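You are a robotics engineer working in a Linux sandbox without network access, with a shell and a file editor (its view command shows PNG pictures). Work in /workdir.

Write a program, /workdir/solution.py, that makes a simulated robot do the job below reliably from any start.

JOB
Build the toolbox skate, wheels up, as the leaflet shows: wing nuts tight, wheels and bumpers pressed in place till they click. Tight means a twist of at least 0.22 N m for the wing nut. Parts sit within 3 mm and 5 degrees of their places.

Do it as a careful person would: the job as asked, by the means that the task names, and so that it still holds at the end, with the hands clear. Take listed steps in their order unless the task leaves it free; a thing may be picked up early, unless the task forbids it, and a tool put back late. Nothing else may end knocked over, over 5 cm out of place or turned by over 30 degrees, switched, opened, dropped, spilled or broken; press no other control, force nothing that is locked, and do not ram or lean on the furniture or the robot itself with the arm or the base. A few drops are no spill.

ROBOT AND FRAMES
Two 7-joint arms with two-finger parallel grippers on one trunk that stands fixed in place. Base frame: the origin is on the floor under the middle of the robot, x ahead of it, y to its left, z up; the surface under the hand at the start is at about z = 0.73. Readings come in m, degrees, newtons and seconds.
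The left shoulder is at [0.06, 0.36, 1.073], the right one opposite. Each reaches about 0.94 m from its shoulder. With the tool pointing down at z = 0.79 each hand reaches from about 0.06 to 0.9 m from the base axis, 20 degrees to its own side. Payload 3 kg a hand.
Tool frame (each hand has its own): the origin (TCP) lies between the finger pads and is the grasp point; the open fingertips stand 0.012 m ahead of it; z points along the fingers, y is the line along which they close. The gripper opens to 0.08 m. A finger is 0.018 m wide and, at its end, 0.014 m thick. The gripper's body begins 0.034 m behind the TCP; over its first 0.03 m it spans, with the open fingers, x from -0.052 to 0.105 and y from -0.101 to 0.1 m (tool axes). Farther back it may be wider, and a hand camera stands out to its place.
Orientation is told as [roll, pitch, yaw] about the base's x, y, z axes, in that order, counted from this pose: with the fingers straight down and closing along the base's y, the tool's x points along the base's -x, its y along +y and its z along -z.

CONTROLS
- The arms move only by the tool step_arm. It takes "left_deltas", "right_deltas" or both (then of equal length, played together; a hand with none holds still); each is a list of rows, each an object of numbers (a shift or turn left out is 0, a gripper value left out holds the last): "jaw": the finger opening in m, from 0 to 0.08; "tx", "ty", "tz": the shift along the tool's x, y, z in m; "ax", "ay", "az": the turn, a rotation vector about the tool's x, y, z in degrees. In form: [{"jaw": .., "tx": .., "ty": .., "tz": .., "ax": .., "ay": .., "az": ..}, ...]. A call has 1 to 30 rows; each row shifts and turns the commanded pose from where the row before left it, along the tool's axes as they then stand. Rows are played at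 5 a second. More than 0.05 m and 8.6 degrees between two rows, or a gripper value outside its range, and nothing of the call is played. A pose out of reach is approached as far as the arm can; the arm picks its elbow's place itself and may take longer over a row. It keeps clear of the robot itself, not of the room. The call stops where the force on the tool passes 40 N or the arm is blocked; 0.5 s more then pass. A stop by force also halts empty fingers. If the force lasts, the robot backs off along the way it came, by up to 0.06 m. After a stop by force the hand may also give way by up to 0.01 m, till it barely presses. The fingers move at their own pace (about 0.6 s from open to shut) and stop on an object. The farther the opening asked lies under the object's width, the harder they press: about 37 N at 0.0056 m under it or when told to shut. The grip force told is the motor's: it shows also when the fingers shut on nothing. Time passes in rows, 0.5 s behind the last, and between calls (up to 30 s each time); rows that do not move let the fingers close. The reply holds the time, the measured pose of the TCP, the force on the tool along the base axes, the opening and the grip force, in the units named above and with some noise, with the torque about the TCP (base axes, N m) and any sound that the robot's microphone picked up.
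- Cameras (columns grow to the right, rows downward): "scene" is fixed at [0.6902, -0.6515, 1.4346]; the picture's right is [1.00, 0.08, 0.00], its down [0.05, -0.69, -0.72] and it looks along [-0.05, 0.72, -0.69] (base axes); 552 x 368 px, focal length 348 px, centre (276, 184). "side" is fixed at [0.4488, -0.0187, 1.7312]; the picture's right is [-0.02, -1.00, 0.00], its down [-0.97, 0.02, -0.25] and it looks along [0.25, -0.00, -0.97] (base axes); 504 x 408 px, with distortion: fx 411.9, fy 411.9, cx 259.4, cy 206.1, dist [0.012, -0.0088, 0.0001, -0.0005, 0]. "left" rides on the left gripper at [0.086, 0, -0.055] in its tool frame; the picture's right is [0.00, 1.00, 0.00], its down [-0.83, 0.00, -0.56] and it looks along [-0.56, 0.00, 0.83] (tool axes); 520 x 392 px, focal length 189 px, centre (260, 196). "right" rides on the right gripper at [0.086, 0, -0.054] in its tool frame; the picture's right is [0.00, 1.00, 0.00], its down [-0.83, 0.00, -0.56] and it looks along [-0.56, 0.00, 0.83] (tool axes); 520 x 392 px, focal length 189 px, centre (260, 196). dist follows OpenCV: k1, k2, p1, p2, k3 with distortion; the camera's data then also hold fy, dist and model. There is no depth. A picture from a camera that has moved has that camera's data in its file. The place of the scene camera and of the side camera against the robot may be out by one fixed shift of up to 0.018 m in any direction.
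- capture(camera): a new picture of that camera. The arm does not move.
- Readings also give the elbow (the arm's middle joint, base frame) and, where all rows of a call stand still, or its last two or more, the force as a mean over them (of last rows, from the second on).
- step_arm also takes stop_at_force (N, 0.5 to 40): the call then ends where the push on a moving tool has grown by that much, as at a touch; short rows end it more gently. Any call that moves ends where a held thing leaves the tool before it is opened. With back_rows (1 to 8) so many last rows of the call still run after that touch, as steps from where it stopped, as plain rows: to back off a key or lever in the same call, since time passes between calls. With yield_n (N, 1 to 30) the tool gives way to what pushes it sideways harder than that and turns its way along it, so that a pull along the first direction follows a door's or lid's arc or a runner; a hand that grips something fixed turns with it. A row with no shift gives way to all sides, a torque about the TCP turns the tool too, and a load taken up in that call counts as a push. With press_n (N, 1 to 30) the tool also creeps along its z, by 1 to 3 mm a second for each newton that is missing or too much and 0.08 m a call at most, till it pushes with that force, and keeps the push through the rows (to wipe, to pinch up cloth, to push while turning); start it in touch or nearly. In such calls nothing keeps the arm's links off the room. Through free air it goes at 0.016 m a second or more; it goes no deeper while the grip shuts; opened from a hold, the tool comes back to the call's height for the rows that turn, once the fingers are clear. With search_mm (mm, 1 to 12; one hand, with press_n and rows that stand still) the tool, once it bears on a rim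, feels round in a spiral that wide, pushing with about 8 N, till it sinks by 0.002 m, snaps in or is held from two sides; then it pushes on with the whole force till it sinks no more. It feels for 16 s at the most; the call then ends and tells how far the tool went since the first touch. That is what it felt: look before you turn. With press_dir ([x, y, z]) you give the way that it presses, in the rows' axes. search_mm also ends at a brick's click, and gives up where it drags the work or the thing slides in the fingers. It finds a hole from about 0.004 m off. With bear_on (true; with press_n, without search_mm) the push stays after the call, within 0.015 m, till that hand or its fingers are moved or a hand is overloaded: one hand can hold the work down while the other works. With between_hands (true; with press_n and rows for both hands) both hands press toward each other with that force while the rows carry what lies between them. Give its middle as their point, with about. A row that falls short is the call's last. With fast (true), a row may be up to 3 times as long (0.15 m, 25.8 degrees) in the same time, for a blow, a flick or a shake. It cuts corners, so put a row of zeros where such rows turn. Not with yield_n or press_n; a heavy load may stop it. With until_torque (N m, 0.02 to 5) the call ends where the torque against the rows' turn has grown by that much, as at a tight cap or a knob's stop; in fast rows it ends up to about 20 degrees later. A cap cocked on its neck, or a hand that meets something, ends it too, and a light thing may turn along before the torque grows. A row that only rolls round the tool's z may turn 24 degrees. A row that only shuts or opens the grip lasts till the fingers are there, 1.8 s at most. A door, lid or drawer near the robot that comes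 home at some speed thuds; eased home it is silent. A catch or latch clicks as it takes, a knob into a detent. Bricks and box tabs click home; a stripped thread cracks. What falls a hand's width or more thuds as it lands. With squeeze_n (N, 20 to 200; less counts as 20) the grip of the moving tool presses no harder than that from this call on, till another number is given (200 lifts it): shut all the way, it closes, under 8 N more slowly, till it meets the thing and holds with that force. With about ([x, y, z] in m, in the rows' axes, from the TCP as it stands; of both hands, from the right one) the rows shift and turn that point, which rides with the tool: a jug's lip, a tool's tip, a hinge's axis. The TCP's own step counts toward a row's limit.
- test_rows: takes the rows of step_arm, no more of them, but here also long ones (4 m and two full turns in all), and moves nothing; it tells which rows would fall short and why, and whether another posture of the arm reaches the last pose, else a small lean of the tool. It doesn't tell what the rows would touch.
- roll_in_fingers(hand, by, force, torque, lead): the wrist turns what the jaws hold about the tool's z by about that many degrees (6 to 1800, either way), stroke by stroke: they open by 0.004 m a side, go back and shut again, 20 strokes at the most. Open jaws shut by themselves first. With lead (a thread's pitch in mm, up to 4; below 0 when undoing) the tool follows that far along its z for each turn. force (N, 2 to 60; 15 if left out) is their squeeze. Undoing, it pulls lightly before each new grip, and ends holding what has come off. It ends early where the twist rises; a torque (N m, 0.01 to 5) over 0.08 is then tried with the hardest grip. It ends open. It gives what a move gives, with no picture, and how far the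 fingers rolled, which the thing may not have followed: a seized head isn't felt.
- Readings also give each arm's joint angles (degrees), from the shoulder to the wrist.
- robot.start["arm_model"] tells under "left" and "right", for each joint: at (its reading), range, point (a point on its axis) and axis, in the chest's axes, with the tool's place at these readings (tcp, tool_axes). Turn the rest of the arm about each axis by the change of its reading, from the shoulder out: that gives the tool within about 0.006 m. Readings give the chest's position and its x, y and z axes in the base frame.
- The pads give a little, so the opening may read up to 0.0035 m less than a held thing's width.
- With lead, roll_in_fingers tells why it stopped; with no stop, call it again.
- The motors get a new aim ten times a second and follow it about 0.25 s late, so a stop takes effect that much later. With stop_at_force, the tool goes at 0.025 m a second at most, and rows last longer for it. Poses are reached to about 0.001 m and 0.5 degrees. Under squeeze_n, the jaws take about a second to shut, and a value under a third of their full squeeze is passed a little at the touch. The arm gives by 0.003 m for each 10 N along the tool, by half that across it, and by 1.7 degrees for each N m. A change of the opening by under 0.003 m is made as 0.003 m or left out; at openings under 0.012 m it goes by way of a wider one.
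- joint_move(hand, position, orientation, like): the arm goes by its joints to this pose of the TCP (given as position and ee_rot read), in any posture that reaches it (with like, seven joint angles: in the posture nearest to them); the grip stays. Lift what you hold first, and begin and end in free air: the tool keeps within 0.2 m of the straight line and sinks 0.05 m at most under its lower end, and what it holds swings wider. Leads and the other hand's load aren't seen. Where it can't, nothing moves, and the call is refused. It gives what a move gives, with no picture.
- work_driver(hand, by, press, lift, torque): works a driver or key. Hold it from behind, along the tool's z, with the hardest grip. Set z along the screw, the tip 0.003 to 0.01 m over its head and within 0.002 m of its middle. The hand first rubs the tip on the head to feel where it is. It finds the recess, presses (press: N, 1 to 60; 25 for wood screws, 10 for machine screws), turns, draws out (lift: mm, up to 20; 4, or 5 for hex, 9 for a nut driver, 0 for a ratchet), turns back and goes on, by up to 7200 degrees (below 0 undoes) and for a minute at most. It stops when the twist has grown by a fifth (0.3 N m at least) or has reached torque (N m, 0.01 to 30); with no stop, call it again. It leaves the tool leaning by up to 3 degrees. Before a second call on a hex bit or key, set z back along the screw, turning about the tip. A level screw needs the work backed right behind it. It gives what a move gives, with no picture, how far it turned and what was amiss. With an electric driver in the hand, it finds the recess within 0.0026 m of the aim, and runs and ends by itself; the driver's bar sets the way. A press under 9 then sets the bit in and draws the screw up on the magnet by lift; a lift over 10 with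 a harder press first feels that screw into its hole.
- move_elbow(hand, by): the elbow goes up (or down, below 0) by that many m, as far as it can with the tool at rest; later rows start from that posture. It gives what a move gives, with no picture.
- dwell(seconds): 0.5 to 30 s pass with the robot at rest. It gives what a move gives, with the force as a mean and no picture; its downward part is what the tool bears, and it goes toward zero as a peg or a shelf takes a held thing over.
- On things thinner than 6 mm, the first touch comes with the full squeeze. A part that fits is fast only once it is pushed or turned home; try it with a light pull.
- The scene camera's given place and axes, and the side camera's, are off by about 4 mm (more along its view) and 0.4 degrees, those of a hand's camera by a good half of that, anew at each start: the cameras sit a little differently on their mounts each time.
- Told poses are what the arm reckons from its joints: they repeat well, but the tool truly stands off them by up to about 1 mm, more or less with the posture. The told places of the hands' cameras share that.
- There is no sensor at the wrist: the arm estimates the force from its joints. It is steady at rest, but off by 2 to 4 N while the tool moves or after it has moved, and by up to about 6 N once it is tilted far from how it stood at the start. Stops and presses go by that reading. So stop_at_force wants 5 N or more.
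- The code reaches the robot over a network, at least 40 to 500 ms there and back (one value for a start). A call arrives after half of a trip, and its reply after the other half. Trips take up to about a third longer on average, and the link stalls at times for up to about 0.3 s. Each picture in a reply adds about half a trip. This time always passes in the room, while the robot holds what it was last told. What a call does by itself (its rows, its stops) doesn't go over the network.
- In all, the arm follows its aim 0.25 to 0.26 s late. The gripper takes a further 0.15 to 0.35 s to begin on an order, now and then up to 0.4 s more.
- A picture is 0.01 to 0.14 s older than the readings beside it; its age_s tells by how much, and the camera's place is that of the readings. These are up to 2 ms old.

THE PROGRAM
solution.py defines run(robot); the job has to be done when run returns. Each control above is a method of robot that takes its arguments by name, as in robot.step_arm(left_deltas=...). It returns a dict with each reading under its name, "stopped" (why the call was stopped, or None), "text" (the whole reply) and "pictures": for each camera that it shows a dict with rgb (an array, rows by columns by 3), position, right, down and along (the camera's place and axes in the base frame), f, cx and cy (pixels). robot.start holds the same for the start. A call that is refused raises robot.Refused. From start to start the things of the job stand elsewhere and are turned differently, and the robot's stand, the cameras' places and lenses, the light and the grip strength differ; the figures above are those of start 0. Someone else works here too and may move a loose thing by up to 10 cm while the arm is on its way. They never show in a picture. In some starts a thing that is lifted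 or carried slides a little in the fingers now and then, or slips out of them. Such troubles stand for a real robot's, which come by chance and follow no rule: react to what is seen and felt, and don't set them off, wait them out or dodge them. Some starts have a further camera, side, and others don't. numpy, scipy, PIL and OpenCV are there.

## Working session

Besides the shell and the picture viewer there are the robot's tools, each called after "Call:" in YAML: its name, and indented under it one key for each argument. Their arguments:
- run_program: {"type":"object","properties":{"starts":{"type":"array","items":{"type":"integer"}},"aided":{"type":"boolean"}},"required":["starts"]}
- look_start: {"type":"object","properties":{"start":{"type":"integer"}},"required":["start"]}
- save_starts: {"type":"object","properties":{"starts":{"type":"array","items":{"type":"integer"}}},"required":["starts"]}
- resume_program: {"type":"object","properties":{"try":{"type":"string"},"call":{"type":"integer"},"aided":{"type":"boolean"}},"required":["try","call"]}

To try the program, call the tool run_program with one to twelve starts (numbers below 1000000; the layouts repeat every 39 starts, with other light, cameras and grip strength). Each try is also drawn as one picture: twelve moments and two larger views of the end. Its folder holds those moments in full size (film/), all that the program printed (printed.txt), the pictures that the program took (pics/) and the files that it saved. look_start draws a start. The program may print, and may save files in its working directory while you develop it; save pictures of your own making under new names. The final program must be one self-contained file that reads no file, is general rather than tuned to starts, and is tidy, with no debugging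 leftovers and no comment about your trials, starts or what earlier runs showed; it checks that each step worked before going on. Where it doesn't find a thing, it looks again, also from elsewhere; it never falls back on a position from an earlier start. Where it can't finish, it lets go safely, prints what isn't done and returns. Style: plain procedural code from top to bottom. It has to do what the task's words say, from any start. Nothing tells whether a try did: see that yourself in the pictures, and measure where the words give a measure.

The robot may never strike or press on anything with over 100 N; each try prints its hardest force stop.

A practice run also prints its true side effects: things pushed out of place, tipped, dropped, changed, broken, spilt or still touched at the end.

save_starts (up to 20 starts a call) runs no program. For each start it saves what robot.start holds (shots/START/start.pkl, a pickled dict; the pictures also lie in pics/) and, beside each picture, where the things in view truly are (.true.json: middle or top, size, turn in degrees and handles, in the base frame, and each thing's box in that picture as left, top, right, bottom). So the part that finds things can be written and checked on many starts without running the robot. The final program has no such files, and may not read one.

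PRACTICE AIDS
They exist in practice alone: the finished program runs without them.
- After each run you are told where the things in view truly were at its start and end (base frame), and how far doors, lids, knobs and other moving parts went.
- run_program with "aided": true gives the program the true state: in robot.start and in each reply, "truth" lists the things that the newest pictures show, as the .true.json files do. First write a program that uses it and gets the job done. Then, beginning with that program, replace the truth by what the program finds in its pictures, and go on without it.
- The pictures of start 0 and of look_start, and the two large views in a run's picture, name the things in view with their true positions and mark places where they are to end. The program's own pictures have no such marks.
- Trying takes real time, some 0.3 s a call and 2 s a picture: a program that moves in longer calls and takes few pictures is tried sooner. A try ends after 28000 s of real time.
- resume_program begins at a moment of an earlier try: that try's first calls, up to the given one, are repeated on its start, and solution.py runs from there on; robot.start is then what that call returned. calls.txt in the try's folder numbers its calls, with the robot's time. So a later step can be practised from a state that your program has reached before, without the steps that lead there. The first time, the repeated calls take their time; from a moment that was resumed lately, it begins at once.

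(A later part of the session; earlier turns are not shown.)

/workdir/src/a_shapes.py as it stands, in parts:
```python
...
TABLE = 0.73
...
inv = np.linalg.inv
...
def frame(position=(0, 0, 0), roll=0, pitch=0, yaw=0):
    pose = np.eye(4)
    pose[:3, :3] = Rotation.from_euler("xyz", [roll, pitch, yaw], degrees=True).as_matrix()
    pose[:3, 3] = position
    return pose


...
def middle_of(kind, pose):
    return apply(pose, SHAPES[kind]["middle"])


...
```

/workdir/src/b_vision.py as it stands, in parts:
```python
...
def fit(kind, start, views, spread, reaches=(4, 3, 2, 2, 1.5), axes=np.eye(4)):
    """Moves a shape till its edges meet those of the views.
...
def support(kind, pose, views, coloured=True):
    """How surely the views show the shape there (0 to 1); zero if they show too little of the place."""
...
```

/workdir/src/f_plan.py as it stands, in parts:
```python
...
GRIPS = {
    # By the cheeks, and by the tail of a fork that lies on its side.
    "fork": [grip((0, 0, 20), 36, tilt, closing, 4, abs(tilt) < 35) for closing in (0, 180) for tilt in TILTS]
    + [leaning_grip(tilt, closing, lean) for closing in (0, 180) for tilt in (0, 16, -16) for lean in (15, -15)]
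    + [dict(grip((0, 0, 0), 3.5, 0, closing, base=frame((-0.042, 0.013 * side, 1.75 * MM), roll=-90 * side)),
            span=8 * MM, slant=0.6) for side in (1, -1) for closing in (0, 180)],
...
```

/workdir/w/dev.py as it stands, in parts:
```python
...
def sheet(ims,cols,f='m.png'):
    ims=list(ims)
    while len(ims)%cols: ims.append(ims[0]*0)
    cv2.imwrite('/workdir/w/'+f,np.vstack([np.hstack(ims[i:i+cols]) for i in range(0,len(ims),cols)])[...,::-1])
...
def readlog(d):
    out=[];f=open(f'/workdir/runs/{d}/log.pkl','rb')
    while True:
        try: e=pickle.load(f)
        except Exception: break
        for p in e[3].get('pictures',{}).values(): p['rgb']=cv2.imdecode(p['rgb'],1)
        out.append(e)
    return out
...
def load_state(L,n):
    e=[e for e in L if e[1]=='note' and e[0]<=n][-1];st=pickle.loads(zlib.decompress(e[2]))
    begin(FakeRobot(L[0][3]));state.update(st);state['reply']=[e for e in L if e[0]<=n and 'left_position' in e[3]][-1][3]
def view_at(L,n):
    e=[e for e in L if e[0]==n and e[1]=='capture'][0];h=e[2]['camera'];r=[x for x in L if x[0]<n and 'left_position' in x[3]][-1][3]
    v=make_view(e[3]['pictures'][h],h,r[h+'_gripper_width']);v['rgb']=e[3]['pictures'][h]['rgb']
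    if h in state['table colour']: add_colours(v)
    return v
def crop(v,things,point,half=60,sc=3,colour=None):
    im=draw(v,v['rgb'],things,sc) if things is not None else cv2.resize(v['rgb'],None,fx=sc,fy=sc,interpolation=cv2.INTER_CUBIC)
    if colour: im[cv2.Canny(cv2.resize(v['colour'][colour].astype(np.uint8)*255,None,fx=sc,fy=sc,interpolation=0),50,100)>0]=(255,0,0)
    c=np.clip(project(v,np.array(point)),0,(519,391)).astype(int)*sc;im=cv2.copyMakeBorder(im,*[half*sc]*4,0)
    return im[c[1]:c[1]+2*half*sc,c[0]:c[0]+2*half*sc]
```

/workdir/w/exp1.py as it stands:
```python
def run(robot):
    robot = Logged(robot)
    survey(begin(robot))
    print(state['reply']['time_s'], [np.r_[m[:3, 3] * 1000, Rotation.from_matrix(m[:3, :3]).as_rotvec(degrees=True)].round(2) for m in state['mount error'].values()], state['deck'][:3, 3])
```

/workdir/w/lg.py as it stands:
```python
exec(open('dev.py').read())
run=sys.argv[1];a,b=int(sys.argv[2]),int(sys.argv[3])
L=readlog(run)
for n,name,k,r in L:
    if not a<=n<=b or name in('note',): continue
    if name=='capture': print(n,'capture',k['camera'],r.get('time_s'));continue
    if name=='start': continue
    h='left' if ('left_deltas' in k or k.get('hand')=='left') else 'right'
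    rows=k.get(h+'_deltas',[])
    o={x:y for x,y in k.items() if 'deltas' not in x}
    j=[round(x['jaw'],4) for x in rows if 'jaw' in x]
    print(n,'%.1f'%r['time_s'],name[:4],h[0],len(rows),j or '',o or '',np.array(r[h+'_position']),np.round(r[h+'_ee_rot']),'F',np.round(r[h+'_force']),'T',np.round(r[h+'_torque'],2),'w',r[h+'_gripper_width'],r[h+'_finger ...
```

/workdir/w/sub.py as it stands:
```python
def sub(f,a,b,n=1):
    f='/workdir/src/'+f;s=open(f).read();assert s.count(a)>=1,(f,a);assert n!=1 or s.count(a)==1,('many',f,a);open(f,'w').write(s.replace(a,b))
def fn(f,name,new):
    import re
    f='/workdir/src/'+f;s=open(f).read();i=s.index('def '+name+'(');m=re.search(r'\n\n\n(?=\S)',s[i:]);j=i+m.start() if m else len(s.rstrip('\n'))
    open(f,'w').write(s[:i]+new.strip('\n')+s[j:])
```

```bash
cd /workdir/w && python3 lg.py 011_start5 300 312 | cut -c1-260; echo; python3 lg.py 011_start5 380 471 | cut -c1-250
```

```text
300 capture left None
301 828.6 step l 1   [0.7339 0.1458 0.8093] [ -0.   6. -90.] F [ 1.  1. -1.] T [-0.07  0.16 -0.06] w 0.0619 0.0 J   
302 831.6 step l 11  {'stop_at_force': 10} [0.7329 0.1459 0.7591] [  0.   6. -90.] F [ 2.  1. -0.] T [-0.16  0.19  0.15] w 0.0619 0.1 J   
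303 833.5 step l 1 [0.0]  [0.733  0.1462 0.7592] [  0.   6. -90.] F [ 2.  1. -0.] T [-0.2   0.19  0.15] w 0.0482 44.3 J   
304 838.1 step l 19   [0.6349 0.1529 0.8159] [ 0.  0. -0.] F [ 2. -1. -1.] T [0.21 0.29 0.04] w 0.0482 44.3 J   
305 capture left None
306 839.7 step l 1   [0.6367 0.15   0.8102] [-0.  2.  0.] F [ 3. -1. -1.] T [-0.02  0.27  0.16] w 0.0482 43.9 J   
307 capture left None
308 843.9 step l 14  {'stop_at_force': 8} [0.6375 0.1504 0.7716] [-0.  3.  0.] F [ 0. -1.  3.] T [0.14 0.19 0.17] w 0.0482 44.0 J   
309 846.0 step l 13  {'stop_at_force': 22} [0.6367 0.1507 0.7721] [-0.  3.  0.] F [-1. -1.  1.] T [0.12 0.13 0.13] w 0.0482 43.9 J  stopped in row 7 (left hand): the force on the tool changed by as much as was asked; the c snap
310 848.2 step l 5 [0.062]  [0.6371 0.1502 0.8163] [-0.  3.  0.] F [ 1. -1. -1.] T [ 0.11  0.05 -0.12] w 0.0622 0.0 J   
311 capture left None
312 854.3 step l 15 [0.062]  [0.7377 0.0731 0.8084] [ -0.   7. -88.] F [ 1. -0. -2.] T [-0.03  0.05  0.02] w 0.0622 0.1 J   

380 capture left None
381 1028.2 step l 12  {'stop_at_force': 10} [ 0.3861 -0.2151  0.7457] [  0.   8. -30.] F [ 2. -0. -2.] T [-0.09  0.14 -0.01] w 0.0462 0.0 J   
382 1029.3 step l 1 [0.0323]  [ 0.3863 -0.2149  0.7457] [  0.   8. -30.] F [ 2. -0. -2.] T [-0.08  0.16  0.  ] w 0.0325 37.5 J   
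383 1030.2 step l 30   [ 0.386  -0.2148  0.7497] [  0.   8. -30.] F [ 2.  1. -2.] T [-0.1   0.09  0.02] w 0.0297 32.1 J  stopped in row 1 (left hand): the held thing left the tool; the commanded pose is now the  
384 1037.3 step l 17   [0.4106 0.0199 0.7606] [  0.   8. -30.] F [ 4. -1.  0.] T [-0.08  0.27  0.16] w 0.0297 31.9 J   
385 capture left None
386 1038.8 step l 1   [0.4036 0.0235 0.7564] [  0.   8. -30.] F [ 3. -1. -1.] T [0.16 0.17 0.07] w 0.0297 32.2 J   
387 1042.1 step l 13  {'stop_at_force': 5} [0.4036 0.0236 0.7463] [  0.   8. -30.] F [ 4. -0. -1.] T [0.05 0.34 0.04] w 0.0297 31.9 J   
388 1044.5 step l 6 [0.046]  [0.4026 0.024  0.7909] [  0.   8. -30.] F [ 2. -1. -1.] T [ 0.01  0.06 -0.17] w 0.0459 0.2 J   
389 1050.2 step l 5 [0.046]  [0.4099 0.0197 0.7958] [  0.   8. -30.] F [ 2. -0. -1.] T [-0.18  0.22 -0.07] w 0.0459 0.1 J   
390 capture left None
391 1051.7 step l 1   [0.4035 0.0237 0.7962] [  0.   8. -30.] F [ 2.  0. -1.] T [-0.1   0.22  0.03] w 0.0459 0.1 J   
392 1054.9 step l 12  {'stop_at_force': 10} [0.4026 0.0236 0.7445] [  0.   8. -30.] F [ 4. -1.  0.] T [0.02 0.24 0.08] w 0.0459 0.1 J   
393 1056.0 step l 1 [0.0323]  [0.4026 0.0237 0.7445] [  0.   8. -30.] F [ 4. -1.  0.] T [0.02 0.25 0.08] w 0.0316 37.0 J   
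394 1057.0 step l 28   [0.4026 0.0235 0.7484] [  0.   8. -30.] F [ 3. -1. -1.] T [ 0.11  0.15 -0.02] w 0.0297 31.9 J  stopped in row 1 (left hand): the held thing left the tool; the commanded pose is now the  
395 1061.9 step l 6   [0.4098 0.02   0.7612] [  0.   8. -30.] F [ 2.  1. -0.] T [-0.27  0.18  0.05] w 0.0297 31.7 J   
396 capture left None
397 1063.4 step l 1   [0.4034 0.0241 0.7549] [  0.   8. -30.] F [ 2. -1. -1.] T [-0.07 -0.01  0.1 ] w 0.0297 31.8 J   
398 1066.8 step l 13  {'stop_at_force': 5} [0.4035 0.024  0.745 ] [  0.   8. -30.] F [ 1. -1. -1.] T [0.09 0.05 0.05] w 0.0297 31.7 J   
399 1069.1 step l 6 [0.046]  [0.4027 0.0243 0.79  ] [  0.   8. -30.] F [2. 1. 0.] T [-0.07  0.17 -0.14] w 0.0459 0.0 J   
400 1079.1 step l 26 [0.046]  [ 0.5571 -0.2461  0.7943] [  0.   8. 150.] F [3. 1. 0.] T [-0.05  0.45  0.15] w 0.0459 0.1 J   
401 1080.9 move l 0  {'hand': 'left', 'by': 0.3} [ 0.5572 -0.2463  0.7948] [  0.   8. 150.] F [2. 1. 0.] T [-0.07  0.16  0.13] w 0.0459 0.0 J   
402 capture left None
403 1082.4 step l 1   [ 0.5521 -0.2447  0.7954] [  0.   8. 150.] F [ 3. -1. -2.] T [0.18 0.09 0.13] w 0.0459 0.0 J   
404 1085.3 step l 11  {'stop_at_force': 10} [ 0.5527 -0.2452  0.745 ] [ -0.   8. 150.] F [ 2. -0. -1.] T [-0.12  0.14  0.21] w 0.0459 0.0 J   
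405 1086.8 step l 1 [0.0323]  [ 0.5528 -0.2452  0.7452] [ -0.   8. 150.] F [ 2. -0. -1.] T [-0.12  0.12  0.19] w 0.0325 3.2 J  stopped in row 1 (left hand): the held thing left the tool; the commanded pose is now the  
406 1093.8 step l 30   [0.693  0.0332 0.7721] [-7. -3. -4.] F [ 2. -2. -1.] T [0.03 0.22 0.15] w 0.0325 2.9 J   
407 1098.1 step l 18   [0.6554 0.1976 0.7777] [-0.  8. 90.] F [ 2.  0. -2.] T [0.   0.14 0.13] w 0.0325 2.5 J   
408 1099.8 move l 0  {'hand': 'left', 'by': 0.3} [0.6555 0.1979 0.7775] [-0.  8. 90.] F [ 4. -0.  0.] T [0.04 0.4  0.1 ] w 0.0325 3.3 J   
409 capture left None
410 1101.4 step l 1   [0.6555 0.1944 0.7807] [ 0.  7. 90.] F [ 3.  1. -1.] T [-0.06  0.34  0.14] w 0.0325 2.5 J   
411 capture left None
412 1102.9 step l 1   [0.6566 0.1936 0.7727] [ 0.  7. 90.] F [ 2. -1. -0.] T [0.2  0.18 0.05] w 0.0325 3.1 J   
413 1105.9 step l 11  {'stop_at_force': 11} [0.6568 0.1938 0.7567] [ 0.  7. 90.] F [ 6. -2.  1.] T [0.2  0.41 0.12] w 0.0328 4.3 J   
414 1107.7 step l 1 [0.0]  [0.6568 0.1936 0.7564] [-0.  7. 90.] F [5. 2. 2.] T [0.18 0.42 0.16] w 0.0322 41.1 J   
415 1110.2 step l 13  {'stop_at_force': 22} [0.6564 0.1932 0.7564] [-0.  7. 90.] F [ 3. -1.  1.] T [0.23 0.43 0.15] w 0.0322 41.6 J  stopped in row 8 (left hand): the force on the tool changed by as much as was asked; the c 
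416 1113.4 step l 13  {'stop_at_force': 31} [0.6569 0.1942 0.7551] [ 0.  7. 90.] F [ 1. -0.  3.] T [0.13 0.33 0.1 ] w 0.0322 41.7 J  stopped in row 12 (left hand): the force on the tool changed by as much as was asked; the  
417 1116.0 step l 5 [0.046]  [0.6571 0.1934 0.7993] [ 0.  7. 90.] F [ 2. -1. -0.] T [ 0.02  0.19 -0.02] w 0.0462 0.2 J   
418 capture left None
419 1124.1 step l 17   [0.4185 0.66   0.9798] [-0. -0. 10.] F [ 2. -1. -2.] T [ 0.06  0.12 -0.03] w 0.0462 0.1 J   
420 1126.0 join l 0  {'hand': 'left', 'position': [0.42, 0.66, 0.98], 'orientation': [0, 0, 9.999999999999998], 'like': [-40, 0, 0, 140, 0, 46, -30]} [0.4202 0.6599 0.9802] [-0. -0. 10.] F [ 2. -1. -2.] T [0.06 0.14 0.17] w 0.0462 0.1 J   
421 1129.8 step r 14 [0.046]  [ 0.6217 -0.2213  0.7948] [-0.  8. 45.] F [-0. -0.  1.] T [-0.11  0.13 -0.03] w 0.0465 0.1 J   
422 capture right None
423 1133.3 step r 11  {'stop_at_force': 10} [ 0.6214 -0.2219  0.7453] [ 0.  8. 45.] F [1. 0. 0.] T [-0.05  0.32  0.17] w 0.0465 0.1 J   
424 1134.6 step r 1 [0.0323]  [ 0.6214 -0.222   0.7451] [ 0.  8. 45.] F [0. 0. 0.] T [-0.05  0.3   0.17] w 0.0319 8.3 J   
425 1139.3 step r 19   [ 0.6572 -0.1179  0.7789] [  0.   8. -45.] F [-2. -1.  0.] T [ 0.04 -0.36 -0.03] w 0.0319 8.2 J   
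426 capture right None
427 1141.0 step r 1   [ 0.6539 -0.1147  0.7813] [  0.   8. -45.] F [1. 0. 0.] T [-0.08  0.05 -0.02] w 0.0319 8.1 J   
428 capture right None
429 1142.6 step r 1   [ 0.6545 -0.1144  0.7746] [ -0.   8. -45.] F [0. 1. 0.] T [-0.32  0.25  0.03] w 0.0322 9.1 J   
430 1144.1 step r 1   [ 0.6538 -0.1153  0.7737] [  0.   8. -45.] F [0. 0. 0.] T [-0.2   0.23 -0.15] w 0.0322 42.7 J   
431 1147.0 step r 11  {'stop_at_force': 11} [ 0.6539 -0.1153  0.7652] [  0.   8. -45.] F [-1.  0.  3.] T [-0.26  0.25  0.02] w 0.0322 42.5 J  stopped in row 11 (right hand): the force on the tool changed by as much as was asked; the 
432 1163.9 step r 1  {'press_n': 12, 'search_mm': 3, 'press_dir': [-0.14090123193758253, -0.0, 0.9900236577165575]} [ 0.6581 -0.1191  0.7546] [  0.   8. -48.] F [ 0. -1.  3.] T [0.   0.26 0.03] w 0.0322 42.6 J  stopped in row 1 (right hand): it sank 
433 1164.8 step r 1 [0.0]  [ 0.6582 -0.1191  0.7546] [  0.   8. -48.] F [ 0. -1.  3.] T [0.01 0.22 0.02] w 0.0322 41.5 J   
434 1167.4 step r 10  {'stop_at_force': 22} [ 0.658  -0.1196  0.753 ] [  0.   8. -46.] F [-0. -0.  4.] T [-0.05  0.18  0.01] w 0.0322 42.1 J  stopped in row 9 (right hand): the force on the tool changed by as much as was asked; the  snap
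435 1169.8 step r 5 [0.046]  [ 0.6583 -0.1193  0.798 ] [  0.   8. -46.] F [-2. -1. -1.] T [ 0.09 -0.02 -0.02] w 0.0462 0.1 J   
436 capture right None
437 1177.8 step r 12 [0.046]  [ 0.8472 -0.2649  0.7955] [ 0. -8. 30.] F [-0. -1.  1.] T [ 0.01  0.03 -0.08] w 0.0462 0.1 J   
438 capture right None
439 1179.4 step r 1   [ 0.8473 -0.2682  0.7958] [ 0. -8. 30.] F [-0. -1.  1.] T [-0.01  0.01 -0.02] w 0.0462 0.1 J   
440 1182.7 step r 12  {'stop_at_force': 10} [ 0.8465 -0.2671  0.7451] [-0. -8. 30.] F [ 1. -1.  1.] T [-0.03  0.13  0.03] w 0.0462 0.0 J   
441 1184.1 step r 1 [0.0323]  [ 0.8464 -0.2672  0.7451] [-0. -8. 30.] F [ 1. -0.  1.] T [-0.05  0.13  0.02] w 0.033 4.0 J   
442 1192.0 step r 30   [0.5104 0.042  0.7752] [ -0.  -7. -16.] F [ 1. -1.  1.] T [-0.12  0.29 -0.09] w 0.033 3.5 J   
443 1195.3 step r 13   [0.5317 0.1973 0.7783] [ -0.  -8. -30.] F [ 0.  2. -1.] T [-0.4   0.2   0.12] w 0.033 4.2 J   
444 capture right None
445 1197.2 step r 1   [0.5263 0.1995 0.7793] [ -0.  -8. -30.] F [-0.  1.  0.] T [-0.02  0.29 -0.09] w 0.033 3.5 J   
446 capture right None
447 1198.8 step r 1   [0.5266 0.201  0.7709] [  0.  -8. -30.] F [-0.  0.  0.] T [0.05 0.2  0.08] w 0.033 4.2 J   
448 1199.7 step r 1   [0.5262 0.2001 0.7707] [  0.  -8. -30.] F [-0.  1. -1.] T [-0.03  0.25  0.01] w 0.033 3.9 J   
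449 1202.7 step r 11  {'stop_at_force': 11} [0.5262 0.1999 0.7539] [  0.  -8. -30.] F [1. 2. 0.] T [-0.3   0.64 -0.16] w 0.0328 2.2 J   
450 1204.3 step r 1 [0.0]  [0.5261 0.1999 0.754 ] [  0.  -8. -30.] F [ 2.  2. -0.] T [-0.25  0.62 -0.17] w 0.0286 40.1 J   
451 1206.9 step r 12  {'stop_at_force': 22} [0.5258 0.1999 0.7538] [  0.  -9. -30.] F [ 1.  1. -0.] T [-0.25  0.64 -0.14] w 0.0286 40.5 J  stopped in row 9 (right hand): the force on the tool changed by as much as was asked; the  
452 1209.8 step r 12  {'stop_at_force': 31} [0.5257 0.2    0.7536] [ -0.  -9. -30.] F [0. 1. 0.] T [-0.29  0.49 -0.08] w 0.0286 40.7 J  stopped in row 11 (right hand): the force on the tool changed by as much as was asked; the 
453 1211.9 step r 5 [0.046]  [0.5266 0.2002 0.7979] [ -1.  -8. -30.] F [-0. -0.  1.] T [-0.07  0.02 -0.18] w 0.0456 0.1 J   
454 capture right None
455 1220.8 step r 26   [ 0.4218 -0.6607  0.9771] [  0.  -0. -10.] F [ 0.  1. -1.] T [-0.06  0.16  0.14] w 0.0456 0.0 J   
456 1223.1 join r 0  {'hand': 'right', 'position': [0.42, -0.66, 0.98], 'orientation': [0, 0, -9.999999999999998], 'like': [-40, 0, 0, 140, 0, 46, -30]} [ 0.4206 -0.6602  0.9799] [ -0.   0. -10.] F [0. 1. 0.] T [-0.17  0.19 -0.04] w 0.0456 0.0 J   
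457 1227.5 step l 17 [0.046]  [0.4098 0.02   0.7967] [  0.  16. -90.] F [ 0. -1. -1.] T [ 0.06 -0.08  0.11] w 0.0462 0.1 J   
458 capture left None
459 1229.1 step l 1   [0.404  0.0228 0.797 ] [  0.  16. -90.] F [ 2.  1. -1.] T [0.02 0.09 0.  ] w 0.0462 0.0 J   
460 1232.3 step l 12  {'stop_at_force': 10} [0.4038 0.0235 0.746 ] [ -0.  16. -90.] F [ 2.  0. -0.] T [-0.07  0.17  0.06] w 0.0462 0.1 J   
461 1233.6 step l 1 [0.0323]  [0.4039 0.0236 0.7462] [ -0.  16. -90.] F [ 2.  1. -0.] T [-0.07  0.18  0.07] w 0.0333 4.7 J   
462 1238.1 step l 18   [ 0.5316 -0.1177  0.7783] [ -0.  16. -90.] F [ 1.  0. -2.] T [-0.01  0.16  0.12] w 0.0333 4.6 J   
463 1239.6 move l 0  {'hand': 'left', 'by': 0.3} [ 0.5315 -0.1181  0.7788] [ -0.  16. -90.] F [ 1.  1. -2.] T [-0.16  0.   -0.04] w 0.0333 4.0 J   
464 capture left None
465 1241.2 step l 1   [ 0.5314 -0.1169  0.7729] [  0.  14. -90.] F [ 0. -1. -1.] T [ 0.01 -0.01 -0.09] w 0.0333 4.3 J   
466 1244.2 step l 11  {'stop_at_force': 11} [ 0.5313 -0.1179  0.7583] [  0.  14. -90.] F [0. 0. 3.] T [0.12 0.35 0.12] w 0.033 4.2 J   
467 1245.4 step l 1 [0.0]  [ 0.5313 -0.1179  0.758 ] [  0.  14. -90.] F [ 1. -0.  2.] T [0.13 0.33 0.11] w 0.0322 40.9 J   
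468 1247.9 step l 14  {'stop_at_force': 22} [ 0.5311 -0.1181  0.7577] [  0.  14. -90.] F [ 2. -1. -1.] T [0.16 0.28 0.12] w 0.0325 41.9 J  stopped in row 8 (left hand): the force on the tool changed by as much as was asked; the c 
469 1250.7 step l 13  {'stop_at_force': 31} [ 0.5313 -0.1185  0.7569] [ -0.  13. -90.] F [ 2. -1. -2.] T [0.19 0.24 0.16] w 0.0325 41.9 J  stopped in row 11 (left hand): the force on the tool changed by as much as was asked; the  
470 1252.7 step l 5 [0.046]  [ 0.5309 -0.1175  0.8017] [ -0.  13. -90.] F [ 2.  0. -1.] T [ 0.09  0.01 -0.12] w 0.0456 0.1 J   
471 capture left None
```

```bash
cd /workdir/w && cat > t11.py <<'E'
exec(open('dev.py').read())
L=readlog('011_start5')
ims=[]
for n,g in ((385,1),(409,1),(426,1),(444,2),(464,3),(305,22)):
    load_state(L,n);v=view_at(L,n);k='bumper' if g<20 else 'wheel'
    P=v['tool']@inv(GRIPS[k][g]['held'])
    ims.append(crop(v,None,middle_of(k,P),70,3));ims.append(crop(v,[(k,P)],middle_of(k,P),70,3))
sheet(ims,4)
E
python3 t11.py
```

```text
(no output)
```

View /workdir/w/m.png

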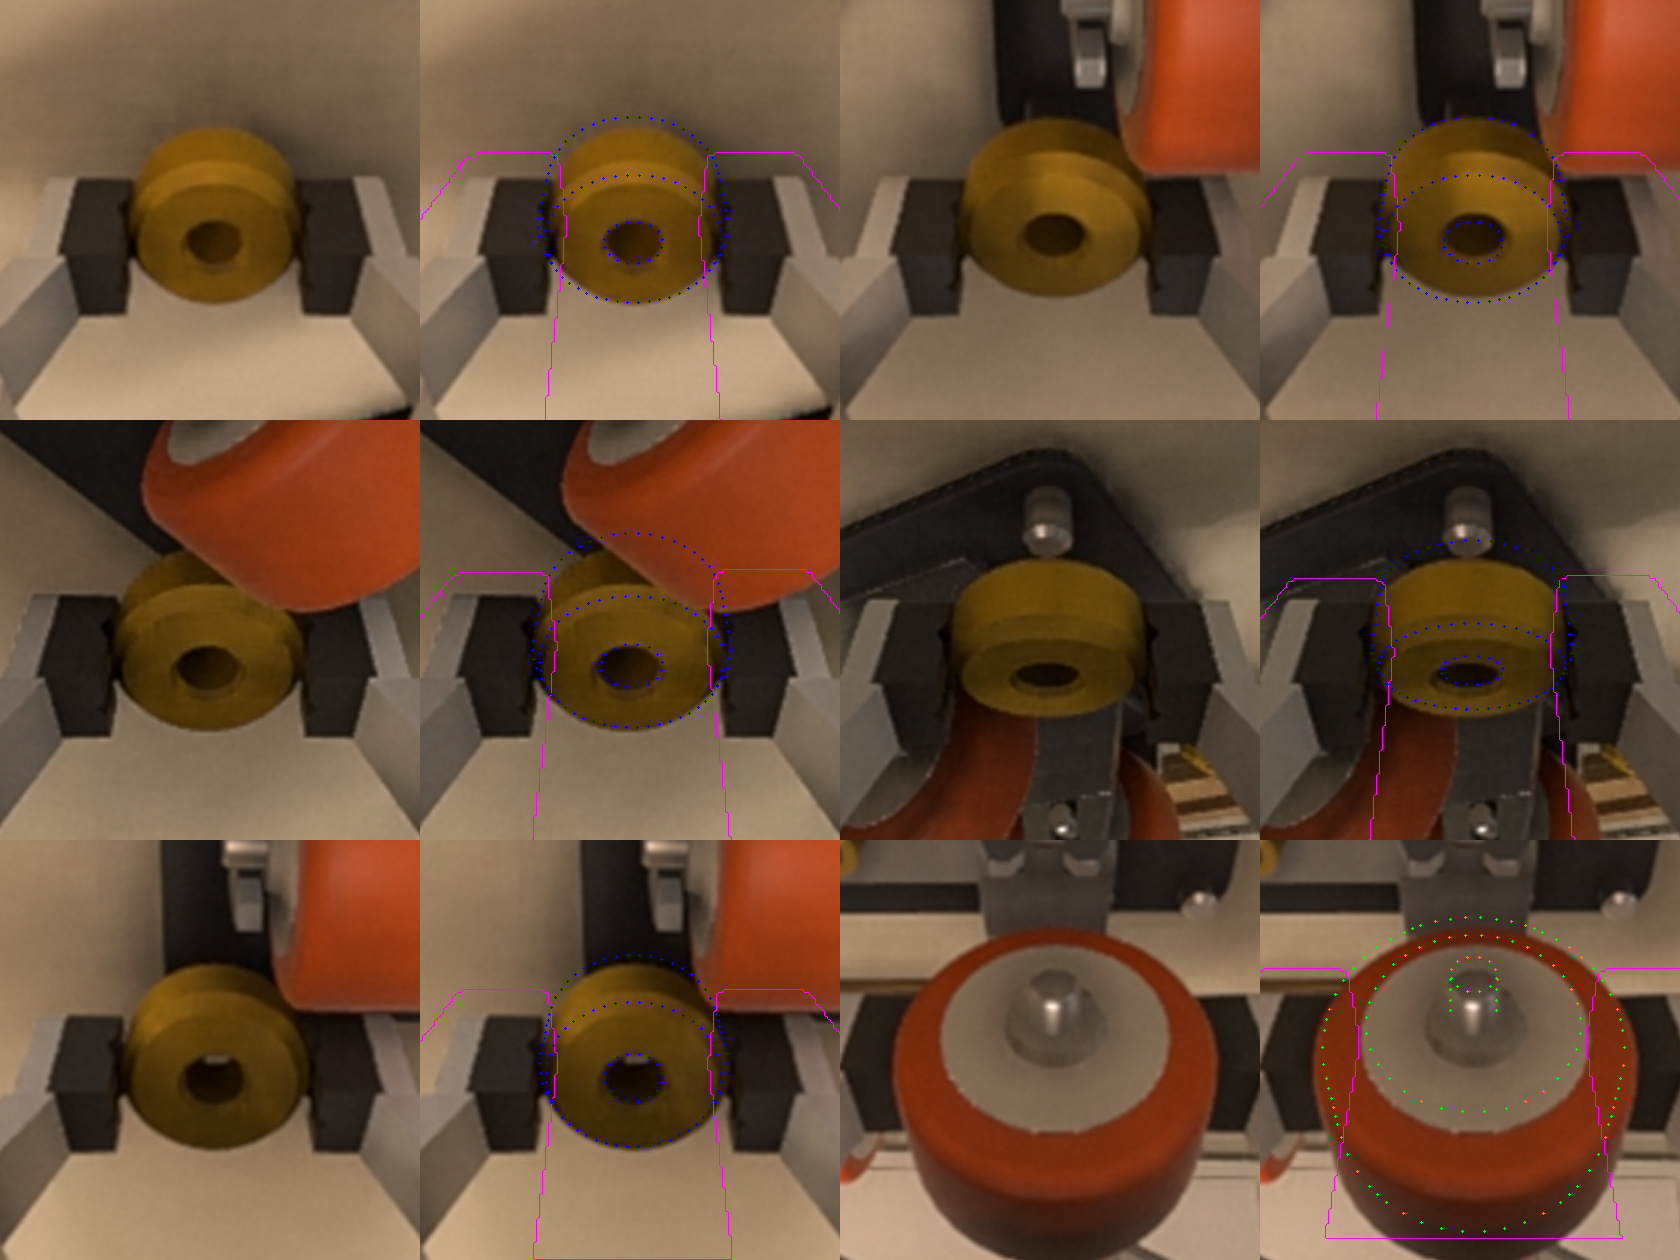

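```bash
cd /workdir && ls runs/00[3-8]*; grep -l -i bump w/e*.py w/exp1.py; for r in 005 006 007 008; do echo == $r; grep -n -i -A14 "bump" runs/${r}_start0/printed.txt | cut -c1-220 | head -70; done
```

```text
runs/003_start0:
calls.txt
film
film.png
leaf0.pkl
leaf0.png
leaf1.pkl
leaf1.png
leaf2.pkl
leaf2.png
leaf3.pkl
leaf3.png
leaf4.pkl
leaf4.png
leaf5.pkl
leaf5.png
leaf6.pkl
leaf6.png
leaf7.pkl
leaf7.png
leaf8.pkl
leaf8.png
obj0.pkl
obj0.png
obj1.pkl
obj1.png
obj2.pkl
obj2.png
obj3.pkl
obj3.png
obj4.pkl
obj4.png
obj5.pkl
obj5.png
obj6.pkl
obj6.png
obj7.pkl
obj7.png
pics
printed.txt
solution.py

runs/004_start0:
calls.txt
deck0.pkl
deck0.png
deck1.pkl
deck1.png
deck2.pkl
deck2.png
deck3.pkl
deck3.png
deck4.pkl
deck4.png
deck5.pkl
deck5.png
deck6.pkl
deck6.png
deck7.pkl
deck7.png
film
film.png
fork0.pkl
fork0.png
fork1.pkl
fork1.png
fork2.pkl
fork2.png
fork3.pkl
fork3.png
fork4.pkl
fork4.png
fork5.pkl
fork5.png
hand0.pkl
hand0.png
hand1.pkl
hand1.png
hand2.pkl
hand2.png
nut0.pkl
nut0.png
nut1.pkl
nut1.png
nut2.pkl
nut2.png
nut3.pkl
nut3.png
nut4.pkl
nut4.png
own0.pkl
own0.png
own1.pkl
own1.png
pics
printed.txt
solution.py
wheel0.pkl
wheel0.png
wheel1.pkl
wheel1.png
wheel2.pkl
wheel2.png

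runs/005_start0:
calls.txt
film
film.png
hold0.pkl
hold0.png
hold1.pkl
hold1.png
hold2.pkl
hold2.png
hold3.pkl
hold3.png
nut0.pkl
nut0.png
nut1.pkl
nut1.png
nut2.pkl
nut2.png
nut3.pkl
nut3.png
nut4.pkl
nut4.png
nut5.pkl
nut5.png
nut6.pkl
nut6.png
nut7.pkl
nut7.png
pics
printed.txt
solution.py

runs/006_start0:
a.pkl
a.png
b.pkl
b.png
calls.txt
film
film.png
pics
printed.txt
solution.py

runs/007_start0:
b0.pkl
b0.png
b1.pkl
b1.png
b2.pkl
b2.png
b3.pkl
b3.png
calls.txt
film
film.png
pics
printed.txt
solution.py
w0.pkl
w0.png
w1.pkl
w1.png
w2.pkl
w2.png
w3.pkl
w3.png
w4.pkl
w4.png
w5.pkl
w5.png
w6.pkl
w6.png
w7.pkl
w7.png
w8.pkl
w8.png

runs/008_start0:
b0.pkl
b0.png
b3.pkl
b3.png
calls.txt
film
film.png
pics
printed.txt
solution.py
w2.pkl
w2.png
w3.pkl
w3.png
w4.pkl
w4.png
w5.pkl
w5.png
w6.pkl
w6.png
w7.pkl
w7.png
w8.pkl
w8.png
w/e2.py
w/e3.py
== 005
== 006
== 007
== 008
```

```bash
cd /workdir && cat w/e2.py | tail -40; cut -c1-200 runs/007_start0/printed.txt | tail -45; echo; cut -c1-200 runs/008_start0/printed.txt | head -40
```

```text
def plan_among(parts, mounts):
    """The best errand with one of these parts: straight to a place, or else to a better spot on the table."""
    direct, indirect = [], []
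    for part in parts:
        room, failed = make_room(things_about(part)), failures_at(part)
        for hand in HANDS:
            takes = {n: (cost + 3 * failed.count((hand, n)), *rest) for n, (cost, *rest)
                     in grip_options(hand, part["kind"], squared(part["kind"], part["pose"]), room).items()}
            extra = 2 * len(failed) + 20 * max(0.45 - part["score"], 0) + 0.5 * parked(hand)
            if takes:
                indirect.append((min(option[0] for option in takes.values()) + extra, extra, part, hand, takes))
            for (own, place), puts in mounts.items():
                sole = not mounts[HANDS[hand == "left"], place]
                way = distance(part["pose"], state["deck"] @ PLACES[part["kind"]][place])
                direct += [dict(cost=takes[n][0] + puts[n][0] + extra - 1.5 * sole + 2 * way, part=part, hand=hand, grip=n,
                                take=takes[n], put=puts[n], place=place) for n in puts if own == hand and n in takes]
    best = min(direct, key=lambda plan: plan["cost"], default=None)
    for least, extra, part, hand, takes in sorted(indirect, key=lambda item: item[0])[:3]:
        if not best or best["cost"] > least + 5.5:
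            plan = plan_set_down(part, hand, takes, mounts)
            if plan and (not best or plan["cost"] + extra + 3.5 < best["cost"]):
                best = dict(plan, cost=plan["cost"] + extra + 3.5)
    return best
''')
fn('f_plan.py','plan_next','''
def plan_next(kind):
    """The next errand for a kind. Parts that fell on the deck come first, as they may be in the way;
    then far parts, while the arms can still reach low over the deck."""
    mounts = mount_options(kind)
    parts = [part for part in state["loose"] if part["kind"] == kind]
    fresh = [part for part in parts if len(failures_at(part)) < 2]
    fallen = [part for part in fresh if over_deck(middle_of(kind, part["pose"]), 0)]
    far = [part for part in fresh if all(norm((part["pose"][:3, 3] - state["shoulder"][hand])[:2]) > 0.81 for hand in HANDS)]
    return plan_among(fallen, mounts) or plan_among(far, mounts) or plan_among(parts, mounts)
''')
fn('e_move.py','over_deck','''
def over_deck(point, margin=0.02):
    return (abs(apply(inv(state["deck"]), point)[:2]) < np.add((0.075, 0.17), margin)).all()
''')
in 330.9 [0.6035, 0.1533, 0.7995] [-0.1, -0.1, 90.3] F [0.3, -2.2, 7.9] T [-0.17, 0.5, 0.41] w 0.0248 37.0  
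in 332.5 [0.6036, 0.1533, 0.7994] [-0.1, -0.1, 90.3] F [-0.3, -2.9, 9.7] T [-0.17, 0.55, 0.43] w 0.0248 36.7  
in 334.1 [0.6036, 0.1533, 0.7993] [0.0, -0.1, 90.4] F [-0.9, -3.7, 11.4] T [-0.17, 0.59, 0.44] w 0.0248 36.8  
in 335.7 [0.6035, 0.1531, 0.7993] [0.0, -0.2, 90.4] F [-1.5, -4.3, 13.2] T [-0.18, 0.64, 0.47] w 0.0248 37.2  
   truth [([0.603, 0.154, 0.778], -1.0, 20)]
   truth [([0.602, 0.154, 0.773], 1.0, 27)]
STOP stopped in row 2 (right hand): the force on the tool passed its limit at 40 N (the readings are from after the stop); the commanded pose is now the measured one
at 349.1 [0.8274, -0.1382, 0.7529] [-0.1, -0.1, 90.1] F [0.4, 0.9, -2.0] T [-0.04, -0.03, 0.08] w 0.0658 0.1  {'stops so far': '1, the hardest at 40 N'}
grip 351.0 [0.8274, -0.1383, 0.7529] [-0.1, -0.1, 90.1] F [0.3, 0.9, -2.0] T [-0.05, -0.04, 0.08] w 0.0 28.5  {'stops so far': '1, the hardest at 40 N'}
set 359.6 [0.6199, -0.3508, 0.748] [0.1, 0.0, 90.1] F [1.6, 1.9, 0.1] T [-0.11, 0.13, 0.17] w 0.0 28.6  {'stops so far': '1, the hardest at 40 N'}
   truth []
at 368.9 [0.6194, -0.3502, 0.7496] [0.1, 50.0, 90.0] F [2.3, 0.7, -1.3] T [-0.12, 0.17, -0.05] w 0.0661 0.2  {'stops so far': '1, the hardest at 40 N'}
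[36.2, 47.2, -24.7, 110.7, -40.4, 49.4, -40.2]
grip 370.4 [0.6195, -0.3502, 0.7496] [0.1, 50.0, 90.0] F [2.3, 0.7, -1.2] T [-0.12, 0.17, -0.04] w 0.0 27.7  {'stops so far': '1, the hardest at 40 N'}
   truth []
set 381.8 [0.6202, -0.351, 0.7542] [0.1, -40.2, 89.9] F [1.2, 1.4, -1.6] T [-0.1, 0.06, 0.13] w 0.0 28.3 stopped in row 8 (right hand): the force on the tool changed by as much as was asked; the comma
[-38.9, 45.4, 31.8, 116.0, 28.6, 37.1, -128.4]
   truth []
   truth []
   truth []
   truth []
grip 405.6 [0.5432, -0.2221, 0.7444] [0.1, -0.4, 90.0] F [3.0, 1.3, -0.3] T [-0.15, 0.46, 0.08] w 0.0278 36.6  {'stops so far': '1, the hardest at 40 N'}
   truth [([0.582, 0.197, 0.761], -180.0, 0)]
in 416.0 [0.582, 0.1969, 0.7676] [0.2, 0.0, 104.9] F [1.3, 1.2, -1.4] T [-0.1, 0.18, 0.19] w 0.0278 36.6  {'stops so far': '1, the hardest at 40 N'}
in 417.5 [0.582, 0.1968, 0.7668] [0.2, 0.0, 104.9] F [1.2, 1.3, -1.4] T [-0.14, 0.18, 0.23] w 0.0278 37.1  {'stops so far': '1, the hardest at 40 N'}
in 419.0 [0.582, 0.197, 0.7655] [0.2, 0.0, 104.9] F [1.3, 0.8, -2.2] T [-0.09, 0.24, 0.22] w 0.0278 37.0  {'stops so far': '1, the hardest at 40 N'}
in 420.5 [0.5823, 0.197, 0.7645] [0.2, 0.0, 104.9] F [0.8, 1.4, -2.2] T [-0.15, 0.19, 0.2] w 0.0278 36.3  {'stops so far': '1, the hardest at 40 N'}
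in 422.0 [0.5821, 0.1969, 0.7633] [0.2, 0.0, 104.9] F [1.1, 0.7, -1.5] T [-0.03, 0.24, 0.23] w 0.0278 37.4  {'stops so far': '1, the hardest at 40 N'}
in 423.5 [0.582, 0.197, 0.7632] [0.2, 0.0, 104.9] F [0.6, 0.7, 0.7] T [-0.04, 0.26, 0.23] w 0.0278 37.1  {'stops so far': '1, the hardest at 40 N'}
in 425.1 [0.5818, 0.197, 0.7629] [0.2, 0.0, 104.9] F [0.4, 0.7, 1.1] T [-0.03, 0.24, 0.22] w 0.0278 36.4  {'stops so far': '1, the hardest at 40 N'}
in 426.7 [0.5817, 0.1972, 0.7629] [0.2, 0.0, 104.9] F [-0.5, 0.0, 2.9] T [-0.05, 0.27, 0.23] w 0.0278 37.0  {'stops so far': '1, the hardest at 40 N'}
in 428.3 [0.5812, 0.1972, 0.7624] [0.2, 0.0, 104.9] F [-1.4, -0.9, 4.4] T [-0.05, 0.29, 0.23] w 0.0279 37.3  {'stops so far': '1, the hardest at 40 N'}
in 429.8 [0.5809, 0.1975, 0.762] [0.3, 0.0, 104.9] F [-3.3, -2.1, 5.9] T [-0.07, 0.3, 0.22] w 0.0281 37.1  {'stops so far': '1, the hardest at 40 N'}
in 431.3 [0.5812, 0.1975, 0.7574] [0.3, 0.1, 105.0] F [1.0, 2.0, -0.9] T [-0.16, 0.42, 0.19] w 0.0315 36.9  {'stops so far': '1, the hardest at 40 N'}
in 432.8 [0.5813, 0.1976, 0.7573] [0.3, 0.0, 104.9] F [-1.7, 0.4, 0.5] T [-0.19, 0.42, 0.19] w 0.0323 36.9  {'stops so far': '1, the hardest at 40 N'}
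in 434.3 [0.5813, 0.1977, 0.7571] [0.3, 0.0, 104.9] F [-1.8, 0.0, 0.9] T [-0.18, 0.43, 0.19] w 0.0323 37.5  {'stops so far': '1, the hardest at 40 N'}
in 435.8 [0.5815, 0.1977, 0.7566] [0.3, 0.0, 104.9] F [-2.4, -0.7, 2.4] T [-0.19, 0.44, 0.19] w 0.0323 37.0  {'stops so far': '1, the hardest at 40 N'}
in 437.4 [0.5816, 0.1977, 0.7561] [0.3, 0.0, 104.9] F [-3.1, -1.7, 4.2] T [-0.19, 0.46, 0.2] w 0.0323 37.0  {'stops so far': '1, the hardest at 40 N'}
in 438.9 [0.5814, 0.1977, 0.7556] [0.3, 0.0, 104.9] F [-3.1, -1.5, 4.1] T [-0.2, 0.45, 0.2] w 0.0323 37.3  {'stops so far': '1, the hardest at 40 N'}
in 440.4 [0.5813, 0.1976, 0.7536] [0.1, 0.0, 104.9] F [0.6, 0.4, 2.6] T [-0.06, 0.39, 0.21] w 0.0323 37.1  {'stops so far': '1, the hardest at 40 N'}
in 441.9 [0.5813, 0.1976, 0.7535] [0.1, 0.0, 104.9] F [-0.9, -1.1, 5.3] T [-0.05, 0.38, 0.2] w 0.0323 37.5  {'stops so far': '1, the hardest at 40 N'}
in 443.4 [0.5813, 0.1976, 0.7535] [0.1, -0.1, 104.9] F [-1.7, -2.0, 7.2] T [-0.06, 0.39, 0.2] w 0.0323 37.2  {'stops so far': '1, the hardest at 40 N'}
in 445.0 [0.5813, 0.1977, 0.7535] [0.1, -0.1, 104.9] F [-2.4, -2.8, 8.8] T [-0.06, 0.39, 0.2] w 0.0323 37.1  {'stops so far': '1, the hardest at 40 N'}
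in 446.5 [0.5814, 0.1977, 0.7534] [0.1, -0.1, 104.9] F [-3.5, -3.9, 10.8] T [-0.08, 0.41, 0.2] w 0.0323 37.0  {'stops so far': '1, the hardest at 40 N'}
   truth [([0.581, 0.198, 0.746], -180.0, 0)]

grip [0.8138, -0.0679, 0.7801] [0.0, -20.2, 1.0] F [1.0, 1.0, -1.5] w 0.0248 37.2  
   truth [([0.603, 0.153, 0.786], -2.0, 20)]
in [0.6038, 0.1526, 0.8051] [-0.1, 0.1, 90.0] F [2.8, 2.2, -1.8] w 0.0248 37.1  
in [0.6036, 0.1528, 0.803] [-0.1, 0.1, 90.0] F [0.5, 1.6, -2.0] w 0.0248 37.0  
in [0.6036, 0.1528, 0.8018] [-0.1, 0.1, 90.0] F [1.3, 1.6, -1.6] w 0.0248 36.8  
in [0.6034, 0.1533, 0.8] [-0.2, 0.0, 90.1] F [1.4, 4.1, -1.3] w 0.0248 37.6  
in [0.6036, 0.1531, 0.7993] [0.0, -0.1, 90.3] F [-2.0, 3.3, 1.6] w 0.0248 37.3  
in [0.6035, 0.153, 0.7992] [-0.1, -0.2, 90.4] F [-1.1, 2.8, 5.1] w 0.0248 36.9  
in [0.6036, 0.1529, 0.799] [0.0, -0.2, 90.6] F [-2.1, 1.7, 8.4] w 0.0248 36.9  
in [0.6033, 0.152, 0.7944] [0.0, 0.0, 90.2] F [-0.2, -0.1, 2.3] w 0.0249 36.8 ['heard: snap'] {'heard'}
in [0.6033, 0.152, 0.7945] [0.0, 0.1, 90.2] F [-2.7, -1.6, 6.8] w 0.0249 37.2  
in [0.6034, 0.152, 0.7945] [0.0, 0.0, 90.2] F [-4.3, -2.9, 10.2] w 0.0248 36.6  
in [0.6034, 0.152, 0.7945] [0.1, 0.0, 90.1] F [-9.6, -7.1, 17.6] w 0.0248 37.2  
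   truth [([0.603, 0.153, 0.773], 0.0, 16)]
out [0.6034, 0.152, 0.7944] [0.1, 0.0, 90.1] F [-6.6, -4.5, 11.3] w 0.0249 37.4  
out [0.6034, 0.152, 0.7945] [0.0, 0.1, 90.1] F [-2.3, -0.8, 4.0] w 0.0248 37.1  
out [0.6034, 0.152, 0.7945] [0.1, 0.1, 90.1] F [0.0, 2.0, -2.5] w 0.0248 36.8  
out [0.6034, 0.152, 0.7946] [0.2, 0.1, 90.1] F [1.0, 3.5, -8.1] w 0.0248 37.0  
back [0.6034, 0.152, 0.7946] [0.1, 0.0, 90.1] F [-0.9, 1.1, -4.4] w 0.0248 37.3  
open [0.6035, 0.152, 0.7947] [0.2, 0.0, 90.1] F [2.3, 1.2, -2.5] w 0.0398 0.1  
   truth [([0.603, 0.153, 0.773], 0.0, 16)]
at [0.8291, -0.1376, 0.7528] [0.3, -14.8, -14.8] F [1.0, 1.0, -0.3] w 0.0598 0.0  
grip [0.8289, -0.1371, 0.7528] [0.1, -14.8, -14.8] F [1.2, 1.6, -0.6] w 0.0 29.0  
set [0.62, -0.3505, 0.7508] [0.2, -15.0, -14.8] F [1.8, 2.4, -0.8] w 0.0 29.2  
   truth []
at [0.62, -0.35, 0.7492] [-0.1, 50.0, 90.0] F [3.6, 0.3, -2.0] w 0.0661 0.1  
grip [0.6201, -0.35, 0.7493] [-0.1, 50.0, 90.0] F [3.7, 0.2, -2.0] w 0.0 28.1  
   truth []
set [0.6199, -0.3509, 0.7545] [-0.2, -40.2, 90.1] F [1.1, 0.1, -1.2] w 0.0 28.1 ["stopped in row 7 (right hand): the force on the tool changed by as much as was asked; the commanded pose now lies on t
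   truth []
   truth []
   truth []
   truth []
grip [0.5421, -0.2214, 0.7445] [-0.4, -0.1, 89.8] F [3.2, 1.7, -1.5] w 0.0316 7.4  
   truth [([0.581, 0.197, 0.759], -179.0, 0)]
in [0.5815, 0.1974, 0.7647] [0.1, -0.2, 105.4] F [1.5, 0.6, -1.2] w 0.0316 6.6  
in [0.5817, 0.1973, 0.7626] [0.1, -0.2, 105.4] F [1.3, 0.7, -0.4] w 0.0316 7.2  
in [0.5817, 0.1975, 0.7624] [0.1, -0.2, 105.4] F [0.1, -0.2, 2.9] w 0.0316 7.1  
in [0.5815, 0.1978, 0.7622] [0.1, -0.2, 105.4] F [-1.8, -1.9, 6.6] w 0.0316 7.5  
in [0.5813, 0.1983, 0.7615] [0.1, -0.3, 105.4] F [-1.6, -0.1, 7.4] w 0.0316 6.7  
```

```bash
cd /workdir/w && cat > t11.py <<'E'
exec(open('dev.py').read())
L=readlog('011_start5')
ims=[];data=[]
for n,xy in ((380,(.387,-.215)),(390,(.4035,.0237)),(402,(.555,-.246)),(422,(.621,-.222)),(438,(.846,-.267)),(458,(.4036,.0236))):
    load_state(L,n);v=view_at(L,n);k='bumper'
    P=fit(k,frame((*xy,TABLE)),[v],(3,3,.1,.1,.1,1))
    print(P[:3,3],support(k,P,[v]))
    ims.append(crop(v,None,middle_of(k,P),35,6));ims.append(crop(v,[(k,P)],middle_of(k,P),35,6))
sheet(ims,4)
E
python3 t11.py
```

```text
[ 0.3859 -0.2147  0.73  ] 0.6151087329668509
[0.4031 0.0235 0.73  ] 0.6559721096868654
[ 0.5528 -0.2453  0.73  ] 0.7437745488607167
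[ 0.6216 -0.2221  0.73  ] 0.6336676992266395
[ 0.8469 -0.2676  0.73  ] 0.6331341484950694
[0.4036 0.023  0.73  ] 0.7071018804518335
```

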